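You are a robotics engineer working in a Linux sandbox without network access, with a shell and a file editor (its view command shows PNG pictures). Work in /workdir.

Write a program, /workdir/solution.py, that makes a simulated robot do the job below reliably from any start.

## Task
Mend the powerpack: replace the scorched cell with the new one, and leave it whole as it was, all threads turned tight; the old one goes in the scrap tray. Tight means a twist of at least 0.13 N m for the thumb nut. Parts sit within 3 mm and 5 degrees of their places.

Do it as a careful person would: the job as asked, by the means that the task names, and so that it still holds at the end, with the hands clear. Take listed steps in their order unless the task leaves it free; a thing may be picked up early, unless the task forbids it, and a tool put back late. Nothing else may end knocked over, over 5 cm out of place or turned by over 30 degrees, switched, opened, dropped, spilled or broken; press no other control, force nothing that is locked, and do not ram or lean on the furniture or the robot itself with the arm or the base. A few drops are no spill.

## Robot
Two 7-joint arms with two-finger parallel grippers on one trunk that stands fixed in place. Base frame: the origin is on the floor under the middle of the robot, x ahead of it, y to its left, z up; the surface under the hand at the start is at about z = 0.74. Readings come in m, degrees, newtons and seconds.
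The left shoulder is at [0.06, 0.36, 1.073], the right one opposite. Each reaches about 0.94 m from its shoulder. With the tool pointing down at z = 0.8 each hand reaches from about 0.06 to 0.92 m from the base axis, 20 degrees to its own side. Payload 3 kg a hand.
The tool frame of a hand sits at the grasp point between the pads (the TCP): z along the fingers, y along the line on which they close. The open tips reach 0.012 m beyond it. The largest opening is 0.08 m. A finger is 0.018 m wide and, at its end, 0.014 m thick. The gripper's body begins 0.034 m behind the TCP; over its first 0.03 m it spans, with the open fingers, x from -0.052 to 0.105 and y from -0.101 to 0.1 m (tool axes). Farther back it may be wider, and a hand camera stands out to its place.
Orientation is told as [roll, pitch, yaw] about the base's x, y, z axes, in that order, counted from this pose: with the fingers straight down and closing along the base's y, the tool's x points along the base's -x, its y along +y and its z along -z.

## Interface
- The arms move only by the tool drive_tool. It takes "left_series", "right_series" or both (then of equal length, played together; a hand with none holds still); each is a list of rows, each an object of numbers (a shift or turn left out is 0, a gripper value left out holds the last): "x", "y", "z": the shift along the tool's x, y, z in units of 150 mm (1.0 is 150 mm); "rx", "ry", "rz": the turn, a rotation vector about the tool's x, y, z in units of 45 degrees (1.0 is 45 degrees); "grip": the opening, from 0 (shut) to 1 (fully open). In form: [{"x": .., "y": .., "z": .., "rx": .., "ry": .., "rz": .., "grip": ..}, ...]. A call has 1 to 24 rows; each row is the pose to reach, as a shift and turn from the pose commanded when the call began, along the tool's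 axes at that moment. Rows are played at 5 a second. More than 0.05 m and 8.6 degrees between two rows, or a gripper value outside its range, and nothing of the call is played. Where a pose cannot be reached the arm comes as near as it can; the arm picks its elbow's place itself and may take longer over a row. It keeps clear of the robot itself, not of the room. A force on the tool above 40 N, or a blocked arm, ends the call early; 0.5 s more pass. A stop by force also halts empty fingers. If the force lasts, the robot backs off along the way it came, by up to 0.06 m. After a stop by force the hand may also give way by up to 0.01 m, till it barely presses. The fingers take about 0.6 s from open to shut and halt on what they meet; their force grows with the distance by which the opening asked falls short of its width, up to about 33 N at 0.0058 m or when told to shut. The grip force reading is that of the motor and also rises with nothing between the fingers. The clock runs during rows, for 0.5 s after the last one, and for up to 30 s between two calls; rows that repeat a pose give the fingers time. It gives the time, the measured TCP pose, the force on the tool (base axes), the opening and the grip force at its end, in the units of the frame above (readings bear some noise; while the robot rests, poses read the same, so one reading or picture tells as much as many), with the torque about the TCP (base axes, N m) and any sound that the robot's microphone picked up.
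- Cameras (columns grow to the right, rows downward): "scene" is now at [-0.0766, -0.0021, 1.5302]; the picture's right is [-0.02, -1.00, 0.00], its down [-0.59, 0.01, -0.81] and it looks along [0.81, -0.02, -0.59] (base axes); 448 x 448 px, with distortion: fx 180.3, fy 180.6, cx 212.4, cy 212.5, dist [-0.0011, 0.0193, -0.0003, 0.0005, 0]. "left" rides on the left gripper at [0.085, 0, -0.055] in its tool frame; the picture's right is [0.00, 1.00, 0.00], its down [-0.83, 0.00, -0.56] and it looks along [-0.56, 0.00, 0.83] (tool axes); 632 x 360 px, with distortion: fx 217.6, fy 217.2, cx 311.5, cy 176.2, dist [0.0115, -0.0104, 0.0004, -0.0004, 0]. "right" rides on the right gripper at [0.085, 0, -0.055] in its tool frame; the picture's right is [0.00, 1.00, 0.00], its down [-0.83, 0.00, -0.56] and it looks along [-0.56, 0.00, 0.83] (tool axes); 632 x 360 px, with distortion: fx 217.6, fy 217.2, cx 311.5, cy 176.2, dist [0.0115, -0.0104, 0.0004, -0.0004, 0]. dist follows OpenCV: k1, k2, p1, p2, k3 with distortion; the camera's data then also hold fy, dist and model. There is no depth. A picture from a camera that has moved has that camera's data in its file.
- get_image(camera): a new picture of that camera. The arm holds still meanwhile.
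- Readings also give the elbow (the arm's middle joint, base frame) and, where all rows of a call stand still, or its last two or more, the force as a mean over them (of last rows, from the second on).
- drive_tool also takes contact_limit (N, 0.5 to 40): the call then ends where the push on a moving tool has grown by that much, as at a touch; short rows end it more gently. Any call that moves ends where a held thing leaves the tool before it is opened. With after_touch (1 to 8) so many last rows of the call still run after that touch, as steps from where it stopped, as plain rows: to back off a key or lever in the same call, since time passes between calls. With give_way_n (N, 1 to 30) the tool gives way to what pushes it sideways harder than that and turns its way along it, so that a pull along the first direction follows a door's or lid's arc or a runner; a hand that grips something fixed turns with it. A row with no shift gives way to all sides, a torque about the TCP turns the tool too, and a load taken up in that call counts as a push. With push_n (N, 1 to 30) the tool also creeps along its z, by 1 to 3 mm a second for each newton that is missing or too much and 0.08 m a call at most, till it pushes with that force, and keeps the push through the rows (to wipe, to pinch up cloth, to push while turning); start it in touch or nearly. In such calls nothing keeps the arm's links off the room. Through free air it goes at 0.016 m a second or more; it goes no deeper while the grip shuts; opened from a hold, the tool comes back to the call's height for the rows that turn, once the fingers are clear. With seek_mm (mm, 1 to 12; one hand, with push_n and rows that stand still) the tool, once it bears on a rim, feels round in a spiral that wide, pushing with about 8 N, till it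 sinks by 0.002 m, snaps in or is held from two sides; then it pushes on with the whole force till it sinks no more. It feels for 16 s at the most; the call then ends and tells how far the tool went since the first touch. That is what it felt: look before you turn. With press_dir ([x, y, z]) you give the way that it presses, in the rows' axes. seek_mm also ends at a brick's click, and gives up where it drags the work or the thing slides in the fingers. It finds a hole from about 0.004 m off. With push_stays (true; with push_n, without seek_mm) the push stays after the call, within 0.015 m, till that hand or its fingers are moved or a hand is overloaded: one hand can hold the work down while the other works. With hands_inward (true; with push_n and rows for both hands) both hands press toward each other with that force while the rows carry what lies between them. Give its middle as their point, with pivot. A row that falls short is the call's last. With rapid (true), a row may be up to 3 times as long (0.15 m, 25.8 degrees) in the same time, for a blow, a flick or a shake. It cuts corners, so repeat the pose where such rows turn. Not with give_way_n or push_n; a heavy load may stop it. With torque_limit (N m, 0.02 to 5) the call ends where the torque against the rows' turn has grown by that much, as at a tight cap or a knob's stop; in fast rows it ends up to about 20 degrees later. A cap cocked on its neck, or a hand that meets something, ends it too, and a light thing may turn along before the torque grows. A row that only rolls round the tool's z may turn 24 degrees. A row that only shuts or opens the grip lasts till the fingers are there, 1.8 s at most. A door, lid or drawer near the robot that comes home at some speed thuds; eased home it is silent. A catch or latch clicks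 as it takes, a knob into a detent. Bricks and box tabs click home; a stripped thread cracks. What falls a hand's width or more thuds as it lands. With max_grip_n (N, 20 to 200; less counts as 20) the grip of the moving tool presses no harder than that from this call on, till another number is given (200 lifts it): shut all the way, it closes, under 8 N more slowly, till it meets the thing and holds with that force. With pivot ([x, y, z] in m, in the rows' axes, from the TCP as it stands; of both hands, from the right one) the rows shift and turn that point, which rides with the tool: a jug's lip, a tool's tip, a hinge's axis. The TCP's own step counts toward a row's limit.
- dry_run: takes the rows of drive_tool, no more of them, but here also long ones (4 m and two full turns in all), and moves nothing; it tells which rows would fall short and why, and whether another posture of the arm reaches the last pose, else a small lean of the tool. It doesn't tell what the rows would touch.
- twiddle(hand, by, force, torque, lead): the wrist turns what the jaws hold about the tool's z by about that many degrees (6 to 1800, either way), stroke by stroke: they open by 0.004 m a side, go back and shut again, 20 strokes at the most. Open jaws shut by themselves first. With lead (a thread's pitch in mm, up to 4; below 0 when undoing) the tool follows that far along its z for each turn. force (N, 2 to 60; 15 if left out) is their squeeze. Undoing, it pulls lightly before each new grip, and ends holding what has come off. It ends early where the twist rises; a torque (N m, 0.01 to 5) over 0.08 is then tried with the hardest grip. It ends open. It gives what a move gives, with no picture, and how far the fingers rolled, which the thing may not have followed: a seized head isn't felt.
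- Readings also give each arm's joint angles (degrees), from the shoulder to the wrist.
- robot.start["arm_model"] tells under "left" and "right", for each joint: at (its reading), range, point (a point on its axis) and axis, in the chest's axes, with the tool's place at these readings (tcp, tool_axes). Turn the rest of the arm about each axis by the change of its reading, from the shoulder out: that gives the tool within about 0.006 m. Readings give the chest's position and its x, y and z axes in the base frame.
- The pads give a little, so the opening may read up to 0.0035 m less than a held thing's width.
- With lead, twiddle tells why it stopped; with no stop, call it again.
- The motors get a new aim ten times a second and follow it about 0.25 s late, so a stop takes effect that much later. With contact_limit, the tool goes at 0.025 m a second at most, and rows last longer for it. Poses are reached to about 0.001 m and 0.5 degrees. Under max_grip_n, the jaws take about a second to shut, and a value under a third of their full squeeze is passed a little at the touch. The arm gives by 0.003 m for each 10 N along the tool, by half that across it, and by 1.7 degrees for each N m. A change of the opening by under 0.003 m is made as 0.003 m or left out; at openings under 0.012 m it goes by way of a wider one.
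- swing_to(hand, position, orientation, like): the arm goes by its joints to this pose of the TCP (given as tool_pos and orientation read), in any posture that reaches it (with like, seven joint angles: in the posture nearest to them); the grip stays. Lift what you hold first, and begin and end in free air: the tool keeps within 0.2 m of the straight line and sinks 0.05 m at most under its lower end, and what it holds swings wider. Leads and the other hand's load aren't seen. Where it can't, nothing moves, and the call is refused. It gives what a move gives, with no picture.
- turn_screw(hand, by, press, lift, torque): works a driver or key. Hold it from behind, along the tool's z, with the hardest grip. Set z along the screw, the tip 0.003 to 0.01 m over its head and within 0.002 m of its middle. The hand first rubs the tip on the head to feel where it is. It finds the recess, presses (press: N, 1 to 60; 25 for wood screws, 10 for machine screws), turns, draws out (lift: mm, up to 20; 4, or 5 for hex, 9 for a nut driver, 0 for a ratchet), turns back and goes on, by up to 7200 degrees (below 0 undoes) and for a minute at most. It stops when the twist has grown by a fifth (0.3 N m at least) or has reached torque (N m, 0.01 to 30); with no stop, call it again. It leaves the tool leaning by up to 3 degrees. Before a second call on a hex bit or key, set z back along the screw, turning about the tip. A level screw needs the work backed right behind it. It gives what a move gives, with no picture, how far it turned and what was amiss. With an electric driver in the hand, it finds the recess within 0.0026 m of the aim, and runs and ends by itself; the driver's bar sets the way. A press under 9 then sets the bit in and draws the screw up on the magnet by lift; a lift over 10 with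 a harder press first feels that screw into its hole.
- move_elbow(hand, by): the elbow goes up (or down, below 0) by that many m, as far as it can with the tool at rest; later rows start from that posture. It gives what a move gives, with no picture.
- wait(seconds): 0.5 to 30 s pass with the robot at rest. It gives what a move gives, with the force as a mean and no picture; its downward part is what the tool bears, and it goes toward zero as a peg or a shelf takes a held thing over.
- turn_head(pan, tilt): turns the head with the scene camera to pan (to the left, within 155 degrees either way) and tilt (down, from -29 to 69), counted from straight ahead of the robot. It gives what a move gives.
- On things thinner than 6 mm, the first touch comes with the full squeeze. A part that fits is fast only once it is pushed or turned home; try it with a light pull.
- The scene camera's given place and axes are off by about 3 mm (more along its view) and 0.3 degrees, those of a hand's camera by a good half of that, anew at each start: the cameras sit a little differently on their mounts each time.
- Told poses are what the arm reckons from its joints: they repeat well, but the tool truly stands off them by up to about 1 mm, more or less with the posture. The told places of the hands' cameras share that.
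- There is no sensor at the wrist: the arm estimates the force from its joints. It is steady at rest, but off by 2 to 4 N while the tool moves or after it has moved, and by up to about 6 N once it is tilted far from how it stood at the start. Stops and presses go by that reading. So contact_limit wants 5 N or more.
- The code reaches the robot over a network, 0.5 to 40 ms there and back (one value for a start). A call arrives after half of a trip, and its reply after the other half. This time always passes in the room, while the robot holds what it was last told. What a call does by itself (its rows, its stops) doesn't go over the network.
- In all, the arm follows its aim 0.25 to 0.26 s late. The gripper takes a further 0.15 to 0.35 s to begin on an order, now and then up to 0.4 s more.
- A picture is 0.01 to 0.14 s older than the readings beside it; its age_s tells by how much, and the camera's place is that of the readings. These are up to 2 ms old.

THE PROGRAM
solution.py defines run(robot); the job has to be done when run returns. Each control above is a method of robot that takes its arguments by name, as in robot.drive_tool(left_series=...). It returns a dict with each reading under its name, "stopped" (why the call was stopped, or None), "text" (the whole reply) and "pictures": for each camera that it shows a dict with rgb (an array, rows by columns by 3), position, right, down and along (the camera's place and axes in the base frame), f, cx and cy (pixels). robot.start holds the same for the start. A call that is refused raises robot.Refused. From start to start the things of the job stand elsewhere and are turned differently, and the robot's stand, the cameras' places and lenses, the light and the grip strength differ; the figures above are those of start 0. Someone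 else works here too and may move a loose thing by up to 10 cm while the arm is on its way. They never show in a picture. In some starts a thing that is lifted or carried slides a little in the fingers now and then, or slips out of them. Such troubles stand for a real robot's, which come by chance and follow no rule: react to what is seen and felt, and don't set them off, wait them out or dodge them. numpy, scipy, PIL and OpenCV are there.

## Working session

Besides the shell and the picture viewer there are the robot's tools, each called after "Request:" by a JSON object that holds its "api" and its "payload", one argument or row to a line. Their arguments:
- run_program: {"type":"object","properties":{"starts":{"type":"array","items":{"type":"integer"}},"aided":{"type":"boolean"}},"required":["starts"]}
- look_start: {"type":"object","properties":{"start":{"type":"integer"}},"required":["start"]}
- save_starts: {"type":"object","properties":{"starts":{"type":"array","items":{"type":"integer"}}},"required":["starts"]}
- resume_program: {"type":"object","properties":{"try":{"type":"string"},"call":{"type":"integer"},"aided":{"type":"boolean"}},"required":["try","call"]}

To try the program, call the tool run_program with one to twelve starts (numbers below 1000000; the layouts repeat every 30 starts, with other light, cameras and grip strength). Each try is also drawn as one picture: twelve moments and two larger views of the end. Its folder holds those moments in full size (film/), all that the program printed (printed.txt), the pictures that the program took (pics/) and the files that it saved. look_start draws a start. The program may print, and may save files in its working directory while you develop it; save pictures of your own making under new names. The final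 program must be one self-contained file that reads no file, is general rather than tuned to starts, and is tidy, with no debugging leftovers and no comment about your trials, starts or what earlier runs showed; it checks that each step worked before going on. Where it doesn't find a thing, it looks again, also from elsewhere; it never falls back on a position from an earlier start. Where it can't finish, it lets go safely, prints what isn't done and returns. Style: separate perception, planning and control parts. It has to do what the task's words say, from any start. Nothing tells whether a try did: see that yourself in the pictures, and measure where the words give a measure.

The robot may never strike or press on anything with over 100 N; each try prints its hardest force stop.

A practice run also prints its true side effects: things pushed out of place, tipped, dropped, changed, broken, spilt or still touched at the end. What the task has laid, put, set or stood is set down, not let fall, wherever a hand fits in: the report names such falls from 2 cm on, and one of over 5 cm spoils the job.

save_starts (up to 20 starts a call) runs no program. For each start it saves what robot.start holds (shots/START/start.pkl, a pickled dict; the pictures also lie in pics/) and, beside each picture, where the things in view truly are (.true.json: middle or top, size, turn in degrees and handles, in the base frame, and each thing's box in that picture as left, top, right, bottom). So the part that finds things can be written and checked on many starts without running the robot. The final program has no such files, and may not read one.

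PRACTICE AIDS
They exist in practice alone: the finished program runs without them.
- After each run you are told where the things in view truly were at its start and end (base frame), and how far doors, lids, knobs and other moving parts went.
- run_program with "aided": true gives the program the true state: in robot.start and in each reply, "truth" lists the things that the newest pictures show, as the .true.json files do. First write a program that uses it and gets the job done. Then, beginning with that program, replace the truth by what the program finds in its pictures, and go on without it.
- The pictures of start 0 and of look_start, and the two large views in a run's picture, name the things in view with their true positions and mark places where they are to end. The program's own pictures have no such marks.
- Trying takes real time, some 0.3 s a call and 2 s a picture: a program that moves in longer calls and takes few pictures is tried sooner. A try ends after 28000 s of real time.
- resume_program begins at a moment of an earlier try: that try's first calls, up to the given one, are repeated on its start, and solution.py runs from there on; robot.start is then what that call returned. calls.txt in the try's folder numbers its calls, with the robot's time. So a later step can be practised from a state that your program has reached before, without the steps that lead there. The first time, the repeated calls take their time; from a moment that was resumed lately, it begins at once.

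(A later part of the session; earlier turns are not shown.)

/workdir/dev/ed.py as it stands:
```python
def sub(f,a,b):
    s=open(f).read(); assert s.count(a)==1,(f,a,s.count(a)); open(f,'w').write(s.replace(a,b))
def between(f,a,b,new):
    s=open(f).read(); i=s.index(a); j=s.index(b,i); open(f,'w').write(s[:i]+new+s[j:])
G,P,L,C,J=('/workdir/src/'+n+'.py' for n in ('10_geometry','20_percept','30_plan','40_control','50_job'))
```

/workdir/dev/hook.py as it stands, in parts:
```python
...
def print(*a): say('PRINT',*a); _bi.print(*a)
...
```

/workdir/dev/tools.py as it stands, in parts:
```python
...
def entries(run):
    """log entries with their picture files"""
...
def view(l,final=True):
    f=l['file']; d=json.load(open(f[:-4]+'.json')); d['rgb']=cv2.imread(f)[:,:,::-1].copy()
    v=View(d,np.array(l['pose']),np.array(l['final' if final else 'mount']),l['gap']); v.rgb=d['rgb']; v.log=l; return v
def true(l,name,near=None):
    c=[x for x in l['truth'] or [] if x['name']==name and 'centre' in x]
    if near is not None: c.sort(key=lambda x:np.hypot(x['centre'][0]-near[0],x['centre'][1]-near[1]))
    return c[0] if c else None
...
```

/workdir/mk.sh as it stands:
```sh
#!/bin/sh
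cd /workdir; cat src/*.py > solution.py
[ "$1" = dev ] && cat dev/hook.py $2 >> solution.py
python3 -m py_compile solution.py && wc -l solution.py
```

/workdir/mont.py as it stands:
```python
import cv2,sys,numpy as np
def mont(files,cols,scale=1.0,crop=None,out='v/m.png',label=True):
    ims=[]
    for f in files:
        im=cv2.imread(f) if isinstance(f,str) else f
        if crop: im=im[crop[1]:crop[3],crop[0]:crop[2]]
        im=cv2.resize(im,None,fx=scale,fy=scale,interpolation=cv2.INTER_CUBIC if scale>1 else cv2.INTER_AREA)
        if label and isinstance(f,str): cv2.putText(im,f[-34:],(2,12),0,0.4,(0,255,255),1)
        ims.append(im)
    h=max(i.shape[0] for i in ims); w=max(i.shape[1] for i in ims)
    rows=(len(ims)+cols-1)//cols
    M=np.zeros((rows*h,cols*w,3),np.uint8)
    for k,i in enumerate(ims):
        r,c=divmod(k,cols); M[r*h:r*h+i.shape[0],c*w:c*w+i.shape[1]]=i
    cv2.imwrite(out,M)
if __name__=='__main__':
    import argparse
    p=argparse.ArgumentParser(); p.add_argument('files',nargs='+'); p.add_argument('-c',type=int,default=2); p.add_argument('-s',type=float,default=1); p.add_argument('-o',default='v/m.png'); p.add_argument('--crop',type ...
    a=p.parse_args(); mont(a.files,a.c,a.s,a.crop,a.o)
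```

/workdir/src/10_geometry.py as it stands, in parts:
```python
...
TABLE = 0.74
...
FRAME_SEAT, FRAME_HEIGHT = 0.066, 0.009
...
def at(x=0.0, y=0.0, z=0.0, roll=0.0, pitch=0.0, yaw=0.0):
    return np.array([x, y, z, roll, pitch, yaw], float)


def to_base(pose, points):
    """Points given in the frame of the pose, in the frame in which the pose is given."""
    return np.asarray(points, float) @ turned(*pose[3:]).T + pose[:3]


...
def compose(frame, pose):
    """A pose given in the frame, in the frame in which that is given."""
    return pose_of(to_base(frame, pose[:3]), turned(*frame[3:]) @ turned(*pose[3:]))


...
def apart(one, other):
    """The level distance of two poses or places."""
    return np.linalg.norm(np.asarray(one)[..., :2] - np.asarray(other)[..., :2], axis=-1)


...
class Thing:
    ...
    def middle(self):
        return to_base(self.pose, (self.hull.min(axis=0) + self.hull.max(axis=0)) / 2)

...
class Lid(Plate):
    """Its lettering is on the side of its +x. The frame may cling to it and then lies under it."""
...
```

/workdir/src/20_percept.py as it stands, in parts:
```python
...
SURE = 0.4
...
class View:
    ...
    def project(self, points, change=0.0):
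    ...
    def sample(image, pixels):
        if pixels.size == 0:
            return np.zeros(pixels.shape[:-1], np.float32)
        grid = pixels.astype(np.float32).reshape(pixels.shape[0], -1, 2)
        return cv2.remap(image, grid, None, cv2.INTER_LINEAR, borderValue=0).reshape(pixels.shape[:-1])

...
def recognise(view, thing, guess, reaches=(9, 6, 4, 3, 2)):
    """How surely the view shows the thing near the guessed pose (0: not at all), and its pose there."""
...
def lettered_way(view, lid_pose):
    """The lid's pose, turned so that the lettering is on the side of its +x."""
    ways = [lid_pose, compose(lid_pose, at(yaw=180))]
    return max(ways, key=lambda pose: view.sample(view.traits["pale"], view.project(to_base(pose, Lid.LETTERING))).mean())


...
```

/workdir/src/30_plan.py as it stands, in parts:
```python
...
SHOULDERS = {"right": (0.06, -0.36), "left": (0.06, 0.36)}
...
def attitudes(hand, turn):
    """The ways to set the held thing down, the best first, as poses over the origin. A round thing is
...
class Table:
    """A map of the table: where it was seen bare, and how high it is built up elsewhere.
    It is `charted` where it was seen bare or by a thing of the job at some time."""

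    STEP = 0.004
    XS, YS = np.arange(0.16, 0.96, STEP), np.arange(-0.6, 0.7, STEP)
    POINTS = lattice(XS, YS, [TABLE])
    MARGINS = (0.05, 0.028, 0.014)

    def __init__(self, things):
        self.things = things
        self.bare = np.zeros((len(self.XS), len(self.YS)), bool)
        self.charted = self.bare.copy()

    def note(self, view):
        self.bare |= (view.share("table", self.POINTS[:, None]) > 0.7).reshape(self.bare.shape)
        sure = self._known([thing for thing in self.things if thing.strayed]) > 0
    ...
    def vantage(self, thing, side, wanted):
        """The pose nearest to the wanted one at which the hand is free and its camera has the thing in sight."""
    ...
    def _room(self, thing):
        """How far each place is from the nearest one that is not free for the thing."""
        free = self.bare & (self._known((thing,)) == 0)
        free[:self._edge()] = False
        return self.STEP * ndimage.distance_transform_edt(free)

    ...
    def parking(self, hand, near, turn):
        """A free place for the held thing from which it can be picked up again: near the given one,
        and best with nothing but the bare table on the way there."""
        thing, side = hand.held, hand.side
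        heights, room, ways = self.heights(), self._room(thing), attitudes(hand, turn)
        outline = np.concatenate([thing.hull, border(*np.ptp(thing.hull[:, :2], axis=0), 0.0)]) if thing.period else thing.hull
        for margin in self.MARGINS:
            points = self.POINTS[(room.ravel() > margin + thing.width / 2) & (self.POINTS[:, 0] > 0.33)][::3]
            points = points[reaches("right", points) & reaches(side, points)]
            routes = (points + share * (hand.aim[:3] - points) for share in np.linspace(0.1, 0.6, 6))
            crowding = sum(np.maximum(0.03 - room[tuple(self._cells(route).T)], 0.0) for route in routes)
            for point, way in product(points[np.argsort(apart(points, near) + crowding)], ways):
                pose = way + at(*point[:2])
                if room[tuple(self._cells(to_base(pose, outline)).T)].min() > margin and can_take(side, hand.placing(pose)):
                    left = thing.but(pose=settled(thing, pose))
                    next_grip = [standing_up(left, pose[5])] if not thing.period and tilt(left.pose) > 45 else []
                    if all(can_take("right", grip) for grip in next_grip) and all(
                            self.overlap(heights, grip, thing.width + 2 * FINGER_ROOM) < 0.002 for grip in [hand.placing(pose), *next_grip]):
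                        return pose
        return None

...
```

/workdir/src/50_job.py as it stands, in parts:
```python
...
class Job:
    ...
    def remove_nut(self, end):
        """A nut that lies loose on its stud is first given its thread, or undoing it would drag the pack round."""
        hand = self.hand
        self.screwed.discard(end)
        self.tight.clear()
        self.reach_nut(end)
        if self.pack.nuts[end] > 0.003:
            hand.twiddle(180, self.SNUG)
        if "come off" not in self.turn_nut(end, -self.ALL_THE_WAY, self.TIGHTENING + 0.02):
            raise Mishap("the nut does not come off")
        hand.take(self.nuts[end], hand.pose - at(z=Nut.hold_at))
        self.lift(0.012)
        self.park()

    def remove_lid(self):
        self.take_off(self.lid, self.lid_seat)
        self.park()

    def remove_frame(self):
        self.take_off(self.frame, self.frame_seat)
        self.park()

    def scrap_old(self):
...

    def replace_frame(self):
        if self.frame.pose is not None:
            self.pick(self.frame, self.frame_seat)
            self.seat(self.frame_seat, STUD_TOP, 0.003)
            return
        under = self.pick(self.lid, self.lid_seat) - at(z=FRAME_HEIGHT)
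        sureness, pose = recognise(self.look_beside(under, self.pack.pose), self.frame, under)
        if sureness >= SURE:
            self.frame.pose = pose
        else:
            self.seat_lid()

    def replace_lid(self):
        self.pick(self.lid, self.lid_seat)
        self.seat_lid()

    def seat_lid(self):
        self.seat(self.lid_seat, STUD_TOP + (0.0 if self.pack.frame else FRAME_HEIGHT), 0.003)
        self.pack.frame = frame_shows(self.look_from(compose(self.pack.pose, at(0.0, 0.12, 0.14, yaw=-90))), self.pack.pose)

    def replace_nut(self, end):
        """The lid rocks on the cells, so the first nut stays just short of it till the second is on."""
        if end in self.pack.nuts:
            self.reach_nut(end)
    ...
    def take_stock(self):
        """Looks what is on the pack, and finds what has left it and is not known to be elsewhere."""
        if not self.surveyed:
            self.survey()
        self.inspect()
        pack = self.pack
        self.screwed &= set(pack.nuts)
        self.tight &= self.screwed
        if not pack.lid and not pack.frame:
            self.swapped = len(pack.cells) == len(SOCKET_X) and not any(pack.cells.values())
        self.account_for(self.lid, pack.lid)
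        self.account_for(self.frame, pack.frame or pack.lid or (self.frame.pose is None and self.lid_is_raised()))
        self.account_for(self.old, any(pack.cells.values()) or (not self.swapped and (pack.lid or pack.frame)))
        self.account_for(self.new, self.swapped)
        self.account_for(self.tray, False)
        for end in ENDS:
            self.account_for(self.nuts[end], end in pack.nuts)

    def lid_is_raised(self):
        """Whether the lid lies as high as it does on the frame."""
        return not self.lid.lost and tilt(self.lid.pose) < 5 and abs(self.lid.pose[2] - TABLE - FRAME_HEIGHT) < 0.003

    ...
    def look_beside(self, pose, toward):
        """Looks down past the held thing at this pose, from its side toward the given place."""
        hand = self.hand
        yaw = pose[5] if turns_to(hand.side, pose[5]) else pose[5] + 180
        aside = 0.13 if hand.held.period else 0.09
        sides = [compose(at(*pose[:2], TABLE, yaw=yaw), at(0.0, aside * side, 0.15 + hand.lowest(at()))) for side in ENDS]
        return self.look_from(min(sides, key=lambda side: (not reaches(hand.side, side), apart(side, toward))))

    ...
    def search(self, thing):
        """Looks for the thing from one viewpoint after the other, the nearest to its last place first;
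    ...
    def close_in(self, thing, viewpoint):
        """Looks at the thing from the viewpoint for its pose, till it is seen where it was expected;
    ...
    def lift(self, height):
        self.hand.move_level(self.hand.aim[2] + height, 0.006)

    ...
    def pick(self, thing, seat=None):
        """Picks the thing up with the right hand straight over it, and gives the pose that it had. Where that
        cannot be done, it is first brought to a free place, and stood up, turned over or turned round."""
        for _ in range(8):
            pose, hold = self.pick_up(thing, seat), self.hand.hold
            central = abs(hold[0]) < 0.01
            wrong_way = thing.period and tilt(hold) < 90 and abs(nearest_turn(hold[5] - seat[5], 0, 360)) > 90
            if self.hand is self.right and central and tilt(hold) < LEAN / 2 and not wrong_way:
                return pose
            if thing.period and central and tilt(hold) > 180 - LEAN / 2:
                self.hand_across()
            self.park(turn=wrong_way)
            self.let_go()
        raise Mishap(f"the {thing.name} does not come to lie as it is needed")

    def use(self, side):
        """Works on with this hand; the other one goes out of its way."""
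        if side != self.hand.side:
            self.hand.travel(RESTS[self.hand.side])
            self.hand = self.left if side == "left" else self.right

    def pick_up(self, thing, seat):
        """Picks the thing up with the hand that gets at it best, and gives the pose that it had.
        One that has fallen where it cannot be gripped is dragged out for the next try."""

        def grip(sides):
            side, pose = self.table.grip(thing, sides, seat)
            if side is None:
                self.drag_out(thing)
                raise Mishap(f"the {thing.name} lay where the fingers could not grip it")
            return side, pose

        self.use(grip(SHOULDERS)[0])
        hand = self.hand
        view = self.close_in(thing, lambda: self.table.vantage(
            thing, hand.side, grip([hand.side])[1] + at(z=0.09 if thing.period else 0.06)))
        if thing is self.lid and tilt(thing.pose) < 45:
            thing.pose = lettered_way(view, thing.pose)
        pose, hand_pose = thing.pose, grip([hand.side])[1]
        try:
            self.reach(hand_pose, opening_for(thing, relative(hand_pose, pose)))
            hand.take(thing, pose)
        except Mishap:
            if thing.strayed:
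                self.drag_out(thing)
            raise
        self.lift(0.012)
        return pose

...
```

View /workdir/v/a.png

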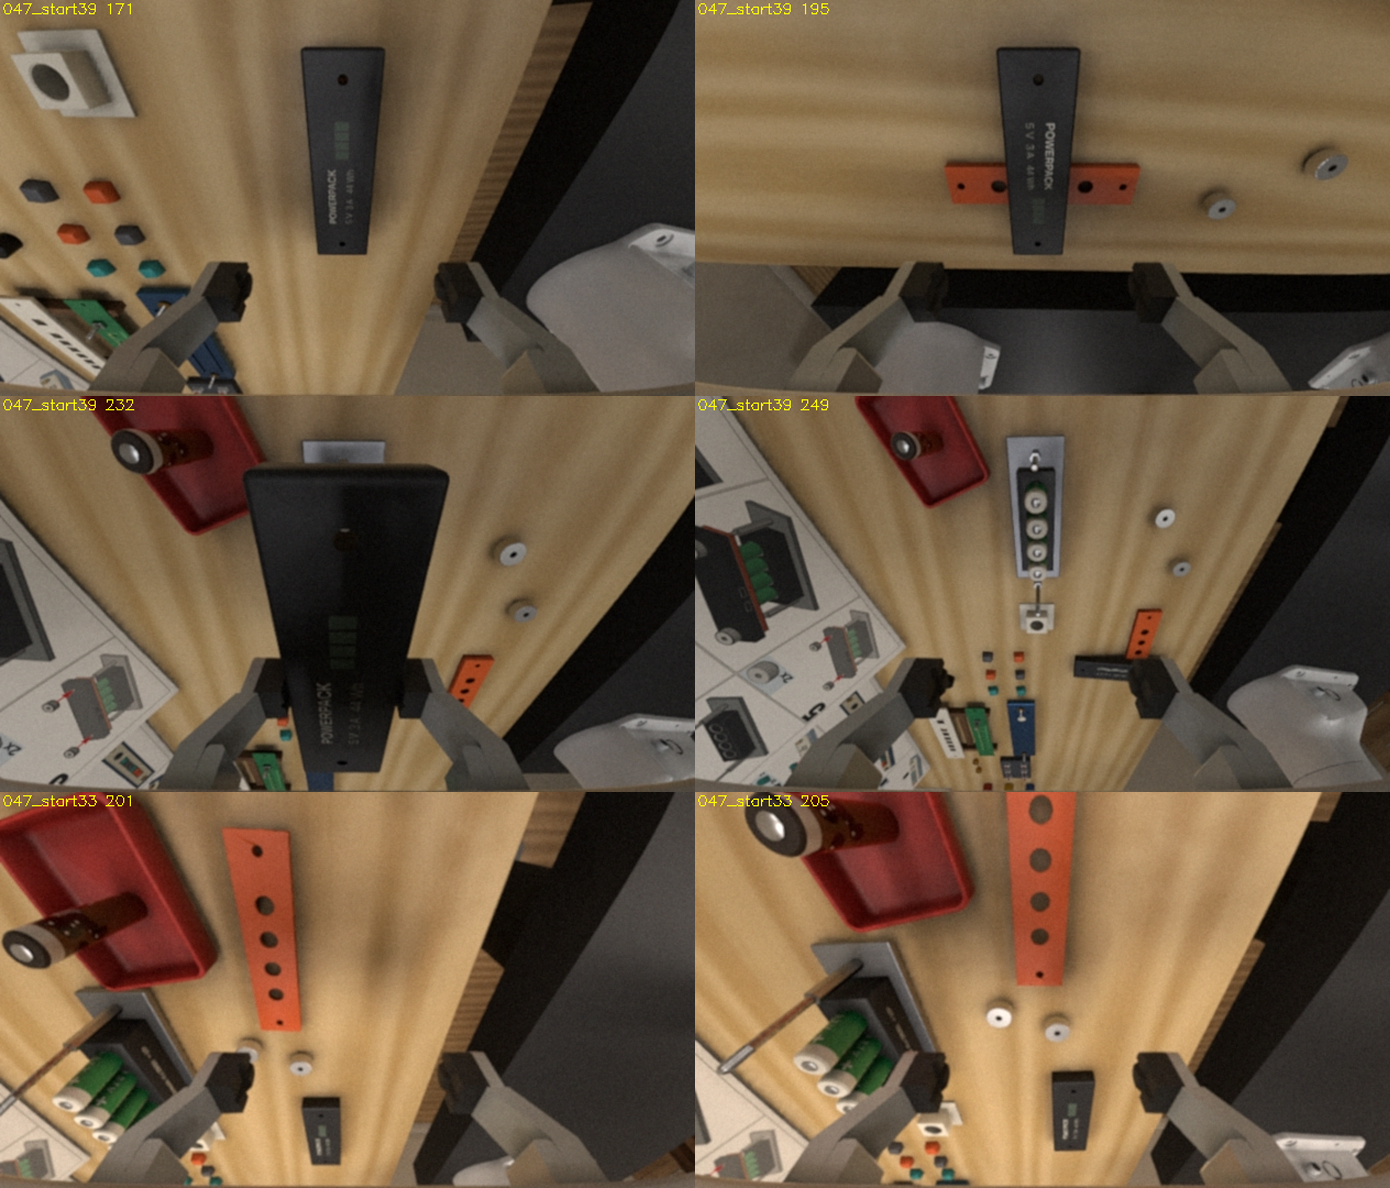

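```bash
cd /workdir/dev && cat > l4.py <<'E'
from tools import *
from multiprocessing import Pool
def job(r):
    rows=[]
    try: E=entries(r)
    except Exception: return rows
    cal=[l for l in E if 'calibrate' in l['by'] ][-1:]
    for l in cal+[l for l in E if 'pick_up' in l['by'] and 'close_in' in l['by'] and not l['held'] and 'search' not in l['by']]:
        t=true(l,'contact lid')
        if t is None or t['tilt']>10 or apart(t['centre'],l['pose'])>0.07: continue
        v=view(l); p=at(*t['centre'][:2],t['centre'][2]-0.0072,yaw=t['yaw']+180)
        out=[]
        for q in (p,compose(p,at(yaw=180))):
            px=v.project(to_base(q,Lid.LETTERING)); s=v.sample(v.traits['pale'],px); th=v.traits['pale']-ndimage.grey_opening(v.traits['pale'],7); h=v.sample(th,px)
            out.append((s.mean(),s.std(),np.percentile(s,90)-np.median(s),h.mean()))
        rows.append((os.path.basename(r),l['n'],np.array(out)))
    return rows
rs=[r for r in sorted(glob.glob('/workdir/runs/0[34]*')) if os.path.exists(r+'/log.json')]
rows=sum(Pool(2).map(job,rs,1),[])
A=np.array([x[2] for x in rows]); print(len(rows))
for k,n in enumerate(('mean','std','p90','tophat')):
    ratio=A[:,0,k]/A[:,1,k]; o=np.argsort(ratio); print(n,np.percentile(ratio,[0,2,10,50]).round(2),[(rows[i][0],rows[i][1],round(float(ratio[i]),2)) for i in o[:5]])
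E
time python3 l4.py; cd ..; awk '/replace_lid/{f=1} f' runs/047_start44/trace.txt | grep -v twiddle| sed -E 's/\.0\b//g' | cut -c1-130 | head -34
```

```text
94
mean [0.75 0.91 1.06 1.37] [('046_start5', 409, 0.75), ('047_start40', 199, 0.82), ('047_start25', 168, 0.92), ('047_start39', 171, 0.95), ('043_start12', 227, 0.96)]
std [0.97 1.58 1.66 1.8 ] [('046_start5', 409, 0.97), ('043_start0', 220, 1.46), ('047_start44', 264, 1.6), ('035_start21', 27, 1.61), ('037_start1', 27, 1.61)]
p90 [1.11 1.97 2.76 3.28] [('046_start5', 409, 1.11), ('047_start44', 264, 1.87), ('035_start20', 266, 1.99), ('035_start20', 212, 2.02), ('043_start23', 378, 2.21)]
tophat [1.9  2.63 3.06 3.75] [('046_start5', 409, 1.9), ('046_start5', 385, 2.31), ('043_start0', 220, 2.68), ('047_start39', 171, 2.76), ('035_start16', 255, 2.77)]
 690.2 #219 replace_lid
 690.2 #219 pick_up lid [0 0 75 | 0 -0 0]
 690.2 #219 drag_out lid
 704.9   #224 touch 9.2 over 758 [684.9 -43.8 767.2 | 0.4 -0.1 150]
 710.8 PRINT While trying to put the lid back: the lid lay where the fingers could not grip it.
 719.1   #231 pack [563.9 -45.4 740 | 0 0 90.8] frame {} true [0.564, -0.046, 0.79] yaw -89 tilt 0
 719.1 #231 search lid
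 724.3   #234 sight lid True [682.5 -134.8 740 | 0 0 90.5] true [0.683, -0.135, 0.747] yaw -90 tilt 0
 726.4   #236 sight lid True [683 -135.1 740 | 0 0 90.5] true [0.683, -0.135, 0.747] yaw -90 tilt 0
 726.4 #236 replace_lid
 726.4 #236 pick_up lid [0 0 75 | 0 -0 0]
 731   #240 sight lid True [682.8 -134.4 740 | 0 0 90.5] true [0.683, -0.135, 0.747] yaw -90 tilt 0
 738.8   #246 take r 0.0437 [29.4 -0 -13.1 | 0 -0 -0] hand 0 90
 741.9 #249 set_down [696 -96 741 | 0 0 90.5]
 747.6   #252 hold same [29.4 -0 -13.1 | 0 -0 -0] centre [696.2 -95.8 788.8] true [0.696, -0.097, 0.789] yaw -90 tilt 0
 753.2   #255 touch 7.1 over 746.1 [697.1 -124.6 753.2 | 0 0 90.5]
 760.5   #261 sight lid True [696.6 -95.8 740 | 0 0 90.6] true [0.697, -0.096, 0.747] yaw -90 tilt 0
 761.9 #262 pick_up lid [0 0 75 | 0 -0 0]
 763   #264 sight lid True [696.7 -95.8 740 | 0 0 90.6] true [0.697, -0.096, 0.747] yaw -90 tilt 0
 770.7   #270 take r 0.0437 [-0.6 -0 -12.7 | -0 0.2 -0] hand -0 90
 772 #271 seat [0 0 75 | 0 -0 0] 0.099 0.003
 778.6   #277 hold same [-0.6 -0 -12.7 | -0 0.2 -0] centre [563.4 -45.3 873.3] true [0.563, -0.046, 0.873] yaw -89 tilt 0
 785.9   #281 touch 6.6 over 820.7 [564.2 -45 827.3 | 0 -0.2 91]
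 791.2   frame shows True
 793.9   #288 pack [563.7 -45.2 740 | 0 0 90.7] lid {} true [0.564, -0.046, 0.79] yaw -89 tilt 0
 793.9 #288 replace_nut -1
 793.9 #288 pick_up thumb nut None
 802.6   #292 sight thumb nut True [391.8 -127.9 740 | 0 0 0] true [0.392, -0.128, 0.746] yaw 6 tilt 0
 810.1   #298 take r 0.0199 [0.6 0 -13.1 | -0 -0.1 0] hand 0 90
 811.5 #299 seat [-63 0 95 | 0 0 0] 0.099 0.002
 818.3   #305 hold same [0.6 0 -13.1 | -0 -0.1 0] centre [ 564.  -108.7  871.6] true [0.564, -0.109, 0.871] yaw 7 tilt 0
 824.3   #310 touch 6.6 over 841.1 [563.9 -109.2 847.7 | -0.1 0 90.5]
 961.9   #323 pack [563.6 -46 740 | 0 0 90.2] lid {-1: 0} true [0.564, -0.046, 0.79] yaw -90 tilt 0
 961.9 #323 replace_nut 1
real	0m5.784s
user	0m9.389s
sys	0m1.048s
```

```bash
cd /workdir/dev && python3 - <<'E'
from ed import *
sub(P,'''    ways = [lid_pose, compose(lid_pose, at(yaw=180))]
    return max(ways, key=lambda pose: view.sample(view.traits["pale"], view.project(to_base(pose, Lid.LETTERING))).mean())
''','''    strokes, ways = ndimage.white_tophat(view.traits["pale"], 7), [lid_pose, compose(lid_pose, at(yaw=180))]
    return max(ways, key=lambda pose: view.sample(strokes, view.project(to_base(pose, Lid.LETTERING))).mean())
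''')
between(J,'''        under = self.pick(self.lid, self.lid_seat) - at(z=FRAME_HEIGHT)''','''    def replace_lid''','''        self.pick(self.lid, self.lid_seat)
        if self.frame.pose is None:
            self.seat_lid()

''')
sub(J,'''    def replace_frame(self):
''','''    def replace_frame(self):
        """The frame may lie under the lid; if it clings to that again, the two go on together."""
''')
sub(J,'''0.14, yaw=-90))), self.pack.pose)
''','''0.14, yaw=-90))), self.pack.pose)
        if not self.pack.frame:
            self.frame.strayed = True
            self.search(self.frame)
''')
sub(J,'''pack.frame or pack.lid or (self.frame.pose is None and self.lid_is_raised()))''','''pack.frame or (self.frame.pose is None and (pack.lid or self.lid_is_raised())))''')
sub(J,'''        view = self.close_in(thing, lambda: self.table.vantage(
            thing, hand.side, grip([hand.side])[1] + at(z=0.09 if thing.period else 0.06)))
''','''        view = self.close_in(thing, viewpoint)
''')
sub(J,'''        self.use(grip(SHOULDERS)[0])
        hand = self.hand
''','''        def viewpoint():
            pose = grip([hand.side])[1]
            return self.table.vantage(thing, hand.side, at(*thing.middle[:2], pose[2] + (0.09 if thing.period else 0.06), yaw=pose[5]))

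        self.use(grip(SHOULDERS)[0])
        hand = self.hand
''')
sub(J,'''        self.lift(0.012)
        return pose

''','''        self.lift(0.012)
        if thing is self.lid and self.frame.pose is None and not self.pack.frame:
            self.look_for_frame(at(*pose[:2], TABLE, yaw=pose[5]))

    def look_for_frame(self, place):
        """Looks whether the frame has stayed at the place from which the lid was lifted."""
        sureness, pose = recognise(self.look_beside(place, self.pack.pose), self.frame, place)
        if sureness >= SURE:
            self.frame.pose = pose

''')
sub(J,'''        """Picks the thing up with the hand that gets at it best, and gives the pose that it had.
''','''        """Picks the thing up with the hand that gets at it best.
''')
sub(J,'''        """Picks the thing up with the right hand straight over it, and gives the pose that it had. Where that
        cannot be done, it is first brought to a free place, and stood up, turned over or turned round."""
        for _ in range(8):
            pose, hold = self.pick_up(thing, seat), self.hand.hold
''','''        """Picks the thing up with the right hand straight over it. Where that cannot be done, it is
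        first brought to a free place, and stood up, turned over or turned round."""
        for _ in range(8):
            self.pick_up(thing, seat)
            hold = self.hand.hold
''')
sub(J,'''not wrong_way:
                return pose
''','''not wrong_way:
                return
''')
E
cd ..; awk '/remove_lid/{f=1} f' runs/047_start44/trace.txt | grep -E "lid|frame|set_down" | sed -E 's/\.0\b//g' | cut -c1-130 | head -28; cat dev/m1.py
```

```text
 503.1 #90 remove_lid
 518.2 #100 set_down [424 184 741 | 0 0 0.6]
 534.8   #110 sight lid True [424 184.4 749 | 0 0 0.6] true [0.424, 0.184, 0.756] yaw -180 tilt 0
 557 #125 set_down [479.7 -29.4 744 | 0 0 90]
 609.6 #164 replace_frame
 609.6 #164 pick_up lid [0 0 75 | 0 -0 0]
 616   #168 sight lid True [424.2 184.1 749 | 0 0 0.5] true [0.424, 0.184, 0.756] yaw -180 tilt 0
 628.9 #179 set_down [684 -44 741 | 0 0 90.6]
 647.3   #190 sight lid True [684 -44.2 740 | 0 0 90.7] true [0.684, -0.044, 0.747] yaw -89 tilt 0
 652.7 #194 replace_frame
 652.7 #194 pick_up frame [0 0 66 | 0 0 0]
 659.1   #198 sight frame True [423.7 184.2 740 | 0 0 0.5] true [0.424, 0.184, 0.744] yaw -180 tilt 0
 690.2   #219 pack [564.2 -45.4 740 | 0 0 90.8] frame {} true [0.564, -0.046, 0.79] yaw -89 tilt 0
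 690.2 #219 replace_lid
 690.2 #219 pick_up lid [0 0 75 | 0 -0 0]
 690.2 #219 drag_out lid
 710.8 PRINT While trying to put the lid back: the lid lay where the fingers could not grip it.
 719.1   #231 pack [563.9 -45.4 740 | 0 0 90.8] frame {} true [0.564, -0.046, 0.79] yaw -89 tilt 0
 719.1 #231 search lid
 724.3   #234 sight lid True [682.5 -134.8 740 | 0 0 90.5] true [0.683, -0.135, 0.747] yaw -90 tilt 0
 726.4   #236 sight lid True [683 -135.1 740 | 0 0 90.5] true [0.683, -0.135, 0.747] yaw -90 tilt 0
 726.4 #236 replace_lid
 726.4 #236 pick_up lid [0 0 75 | 0 -0 0]
 731   #240 sight lid True [682.8 -134.4 740 | 0 0 90.5] true [0.683, -0.135, 0.747] yaw -90 tilt 0
 741.9 #249 set_down [696 -96 741 | 0 0 90.5]
 760.5   #261 sight lid True [696.6 -95.8 740 | 0 0 90.6] true [0.697, -0.096, 0.747] yaw -90 tilt 0
 761.9 #262 pick_up lid [0 0 75 | 0 -0 0]
 763   #264 sight lid True [696.7 -95.8 740 | 0 0 90.6] true [0.697, -0.096, 0.747] yaw -90 tilt 0
from tools import *
run=sys.argv[1]; E=entries(run); T=Table([])
for l in E:
    if l['n']>int(sys.argv[2]): break
    v=view(l)
    if l['held']:
        th={'lid':Lid,'frame':Frame,'thumb nut':Nut,'new cell':Cell,'scorched cell':ScorchedCell}[l['held']]('x'); v=v.without(to_base(np.array(l['pose']),to_base(np.array(l['hold']),th.hull)))
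    T.note(v)
im=np.uint8(T.bare[::-1,::-1]*200)[:,:,None].repeat(3,2).copy()
ok=(reaches('right',T.POINTS)&(T.POINTS[:,0]>0.33)).reshape(T.bare.shape)[::-1,::-1]; im[ok,1]+=50
cv2.imwrite('/workdir/v/a.png',cv2.resize(im,None,fx=3,fy=3,interpolation=cv2.INTER_NEAREST))
```

```bash
cd /workdir/dev && python3 - <<'E'
from ed import *
sub(L,'''    MARGINS = (0.05, 0.028, 0.014)
''','''    MARGINS = ((0.05, 0.016), (0.028, 0.016), (0.014, 0.016), (0.014, 0.0))
''')
sub(L,'''        and best with nothing but the bare table on the way there."""
        thing, side = hand.held, hand.side
        heights, room, ways = self.heights(), self._room(thing), attitudes(hand, turn)
''','''        and best with nothing but the bare table on the way there. The margins around the thing and
        around the hand are as wide as the table allows."""
        thing, side = hand.held, hand.side
        room, ways = self._room(thing), attitudes(hand, turn)
''')
sub(L,'''        for margin in self.MARGINS:
''','''        for margin, hand_margin in self.MARGINS:
            heights = ndimage.maximum_filter(self.heights(), 1 + round(2 * hand_margin / self.STEP))
''')
E
cd .. && ./mk.sh dev
```

```text
1842 solution.py
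```

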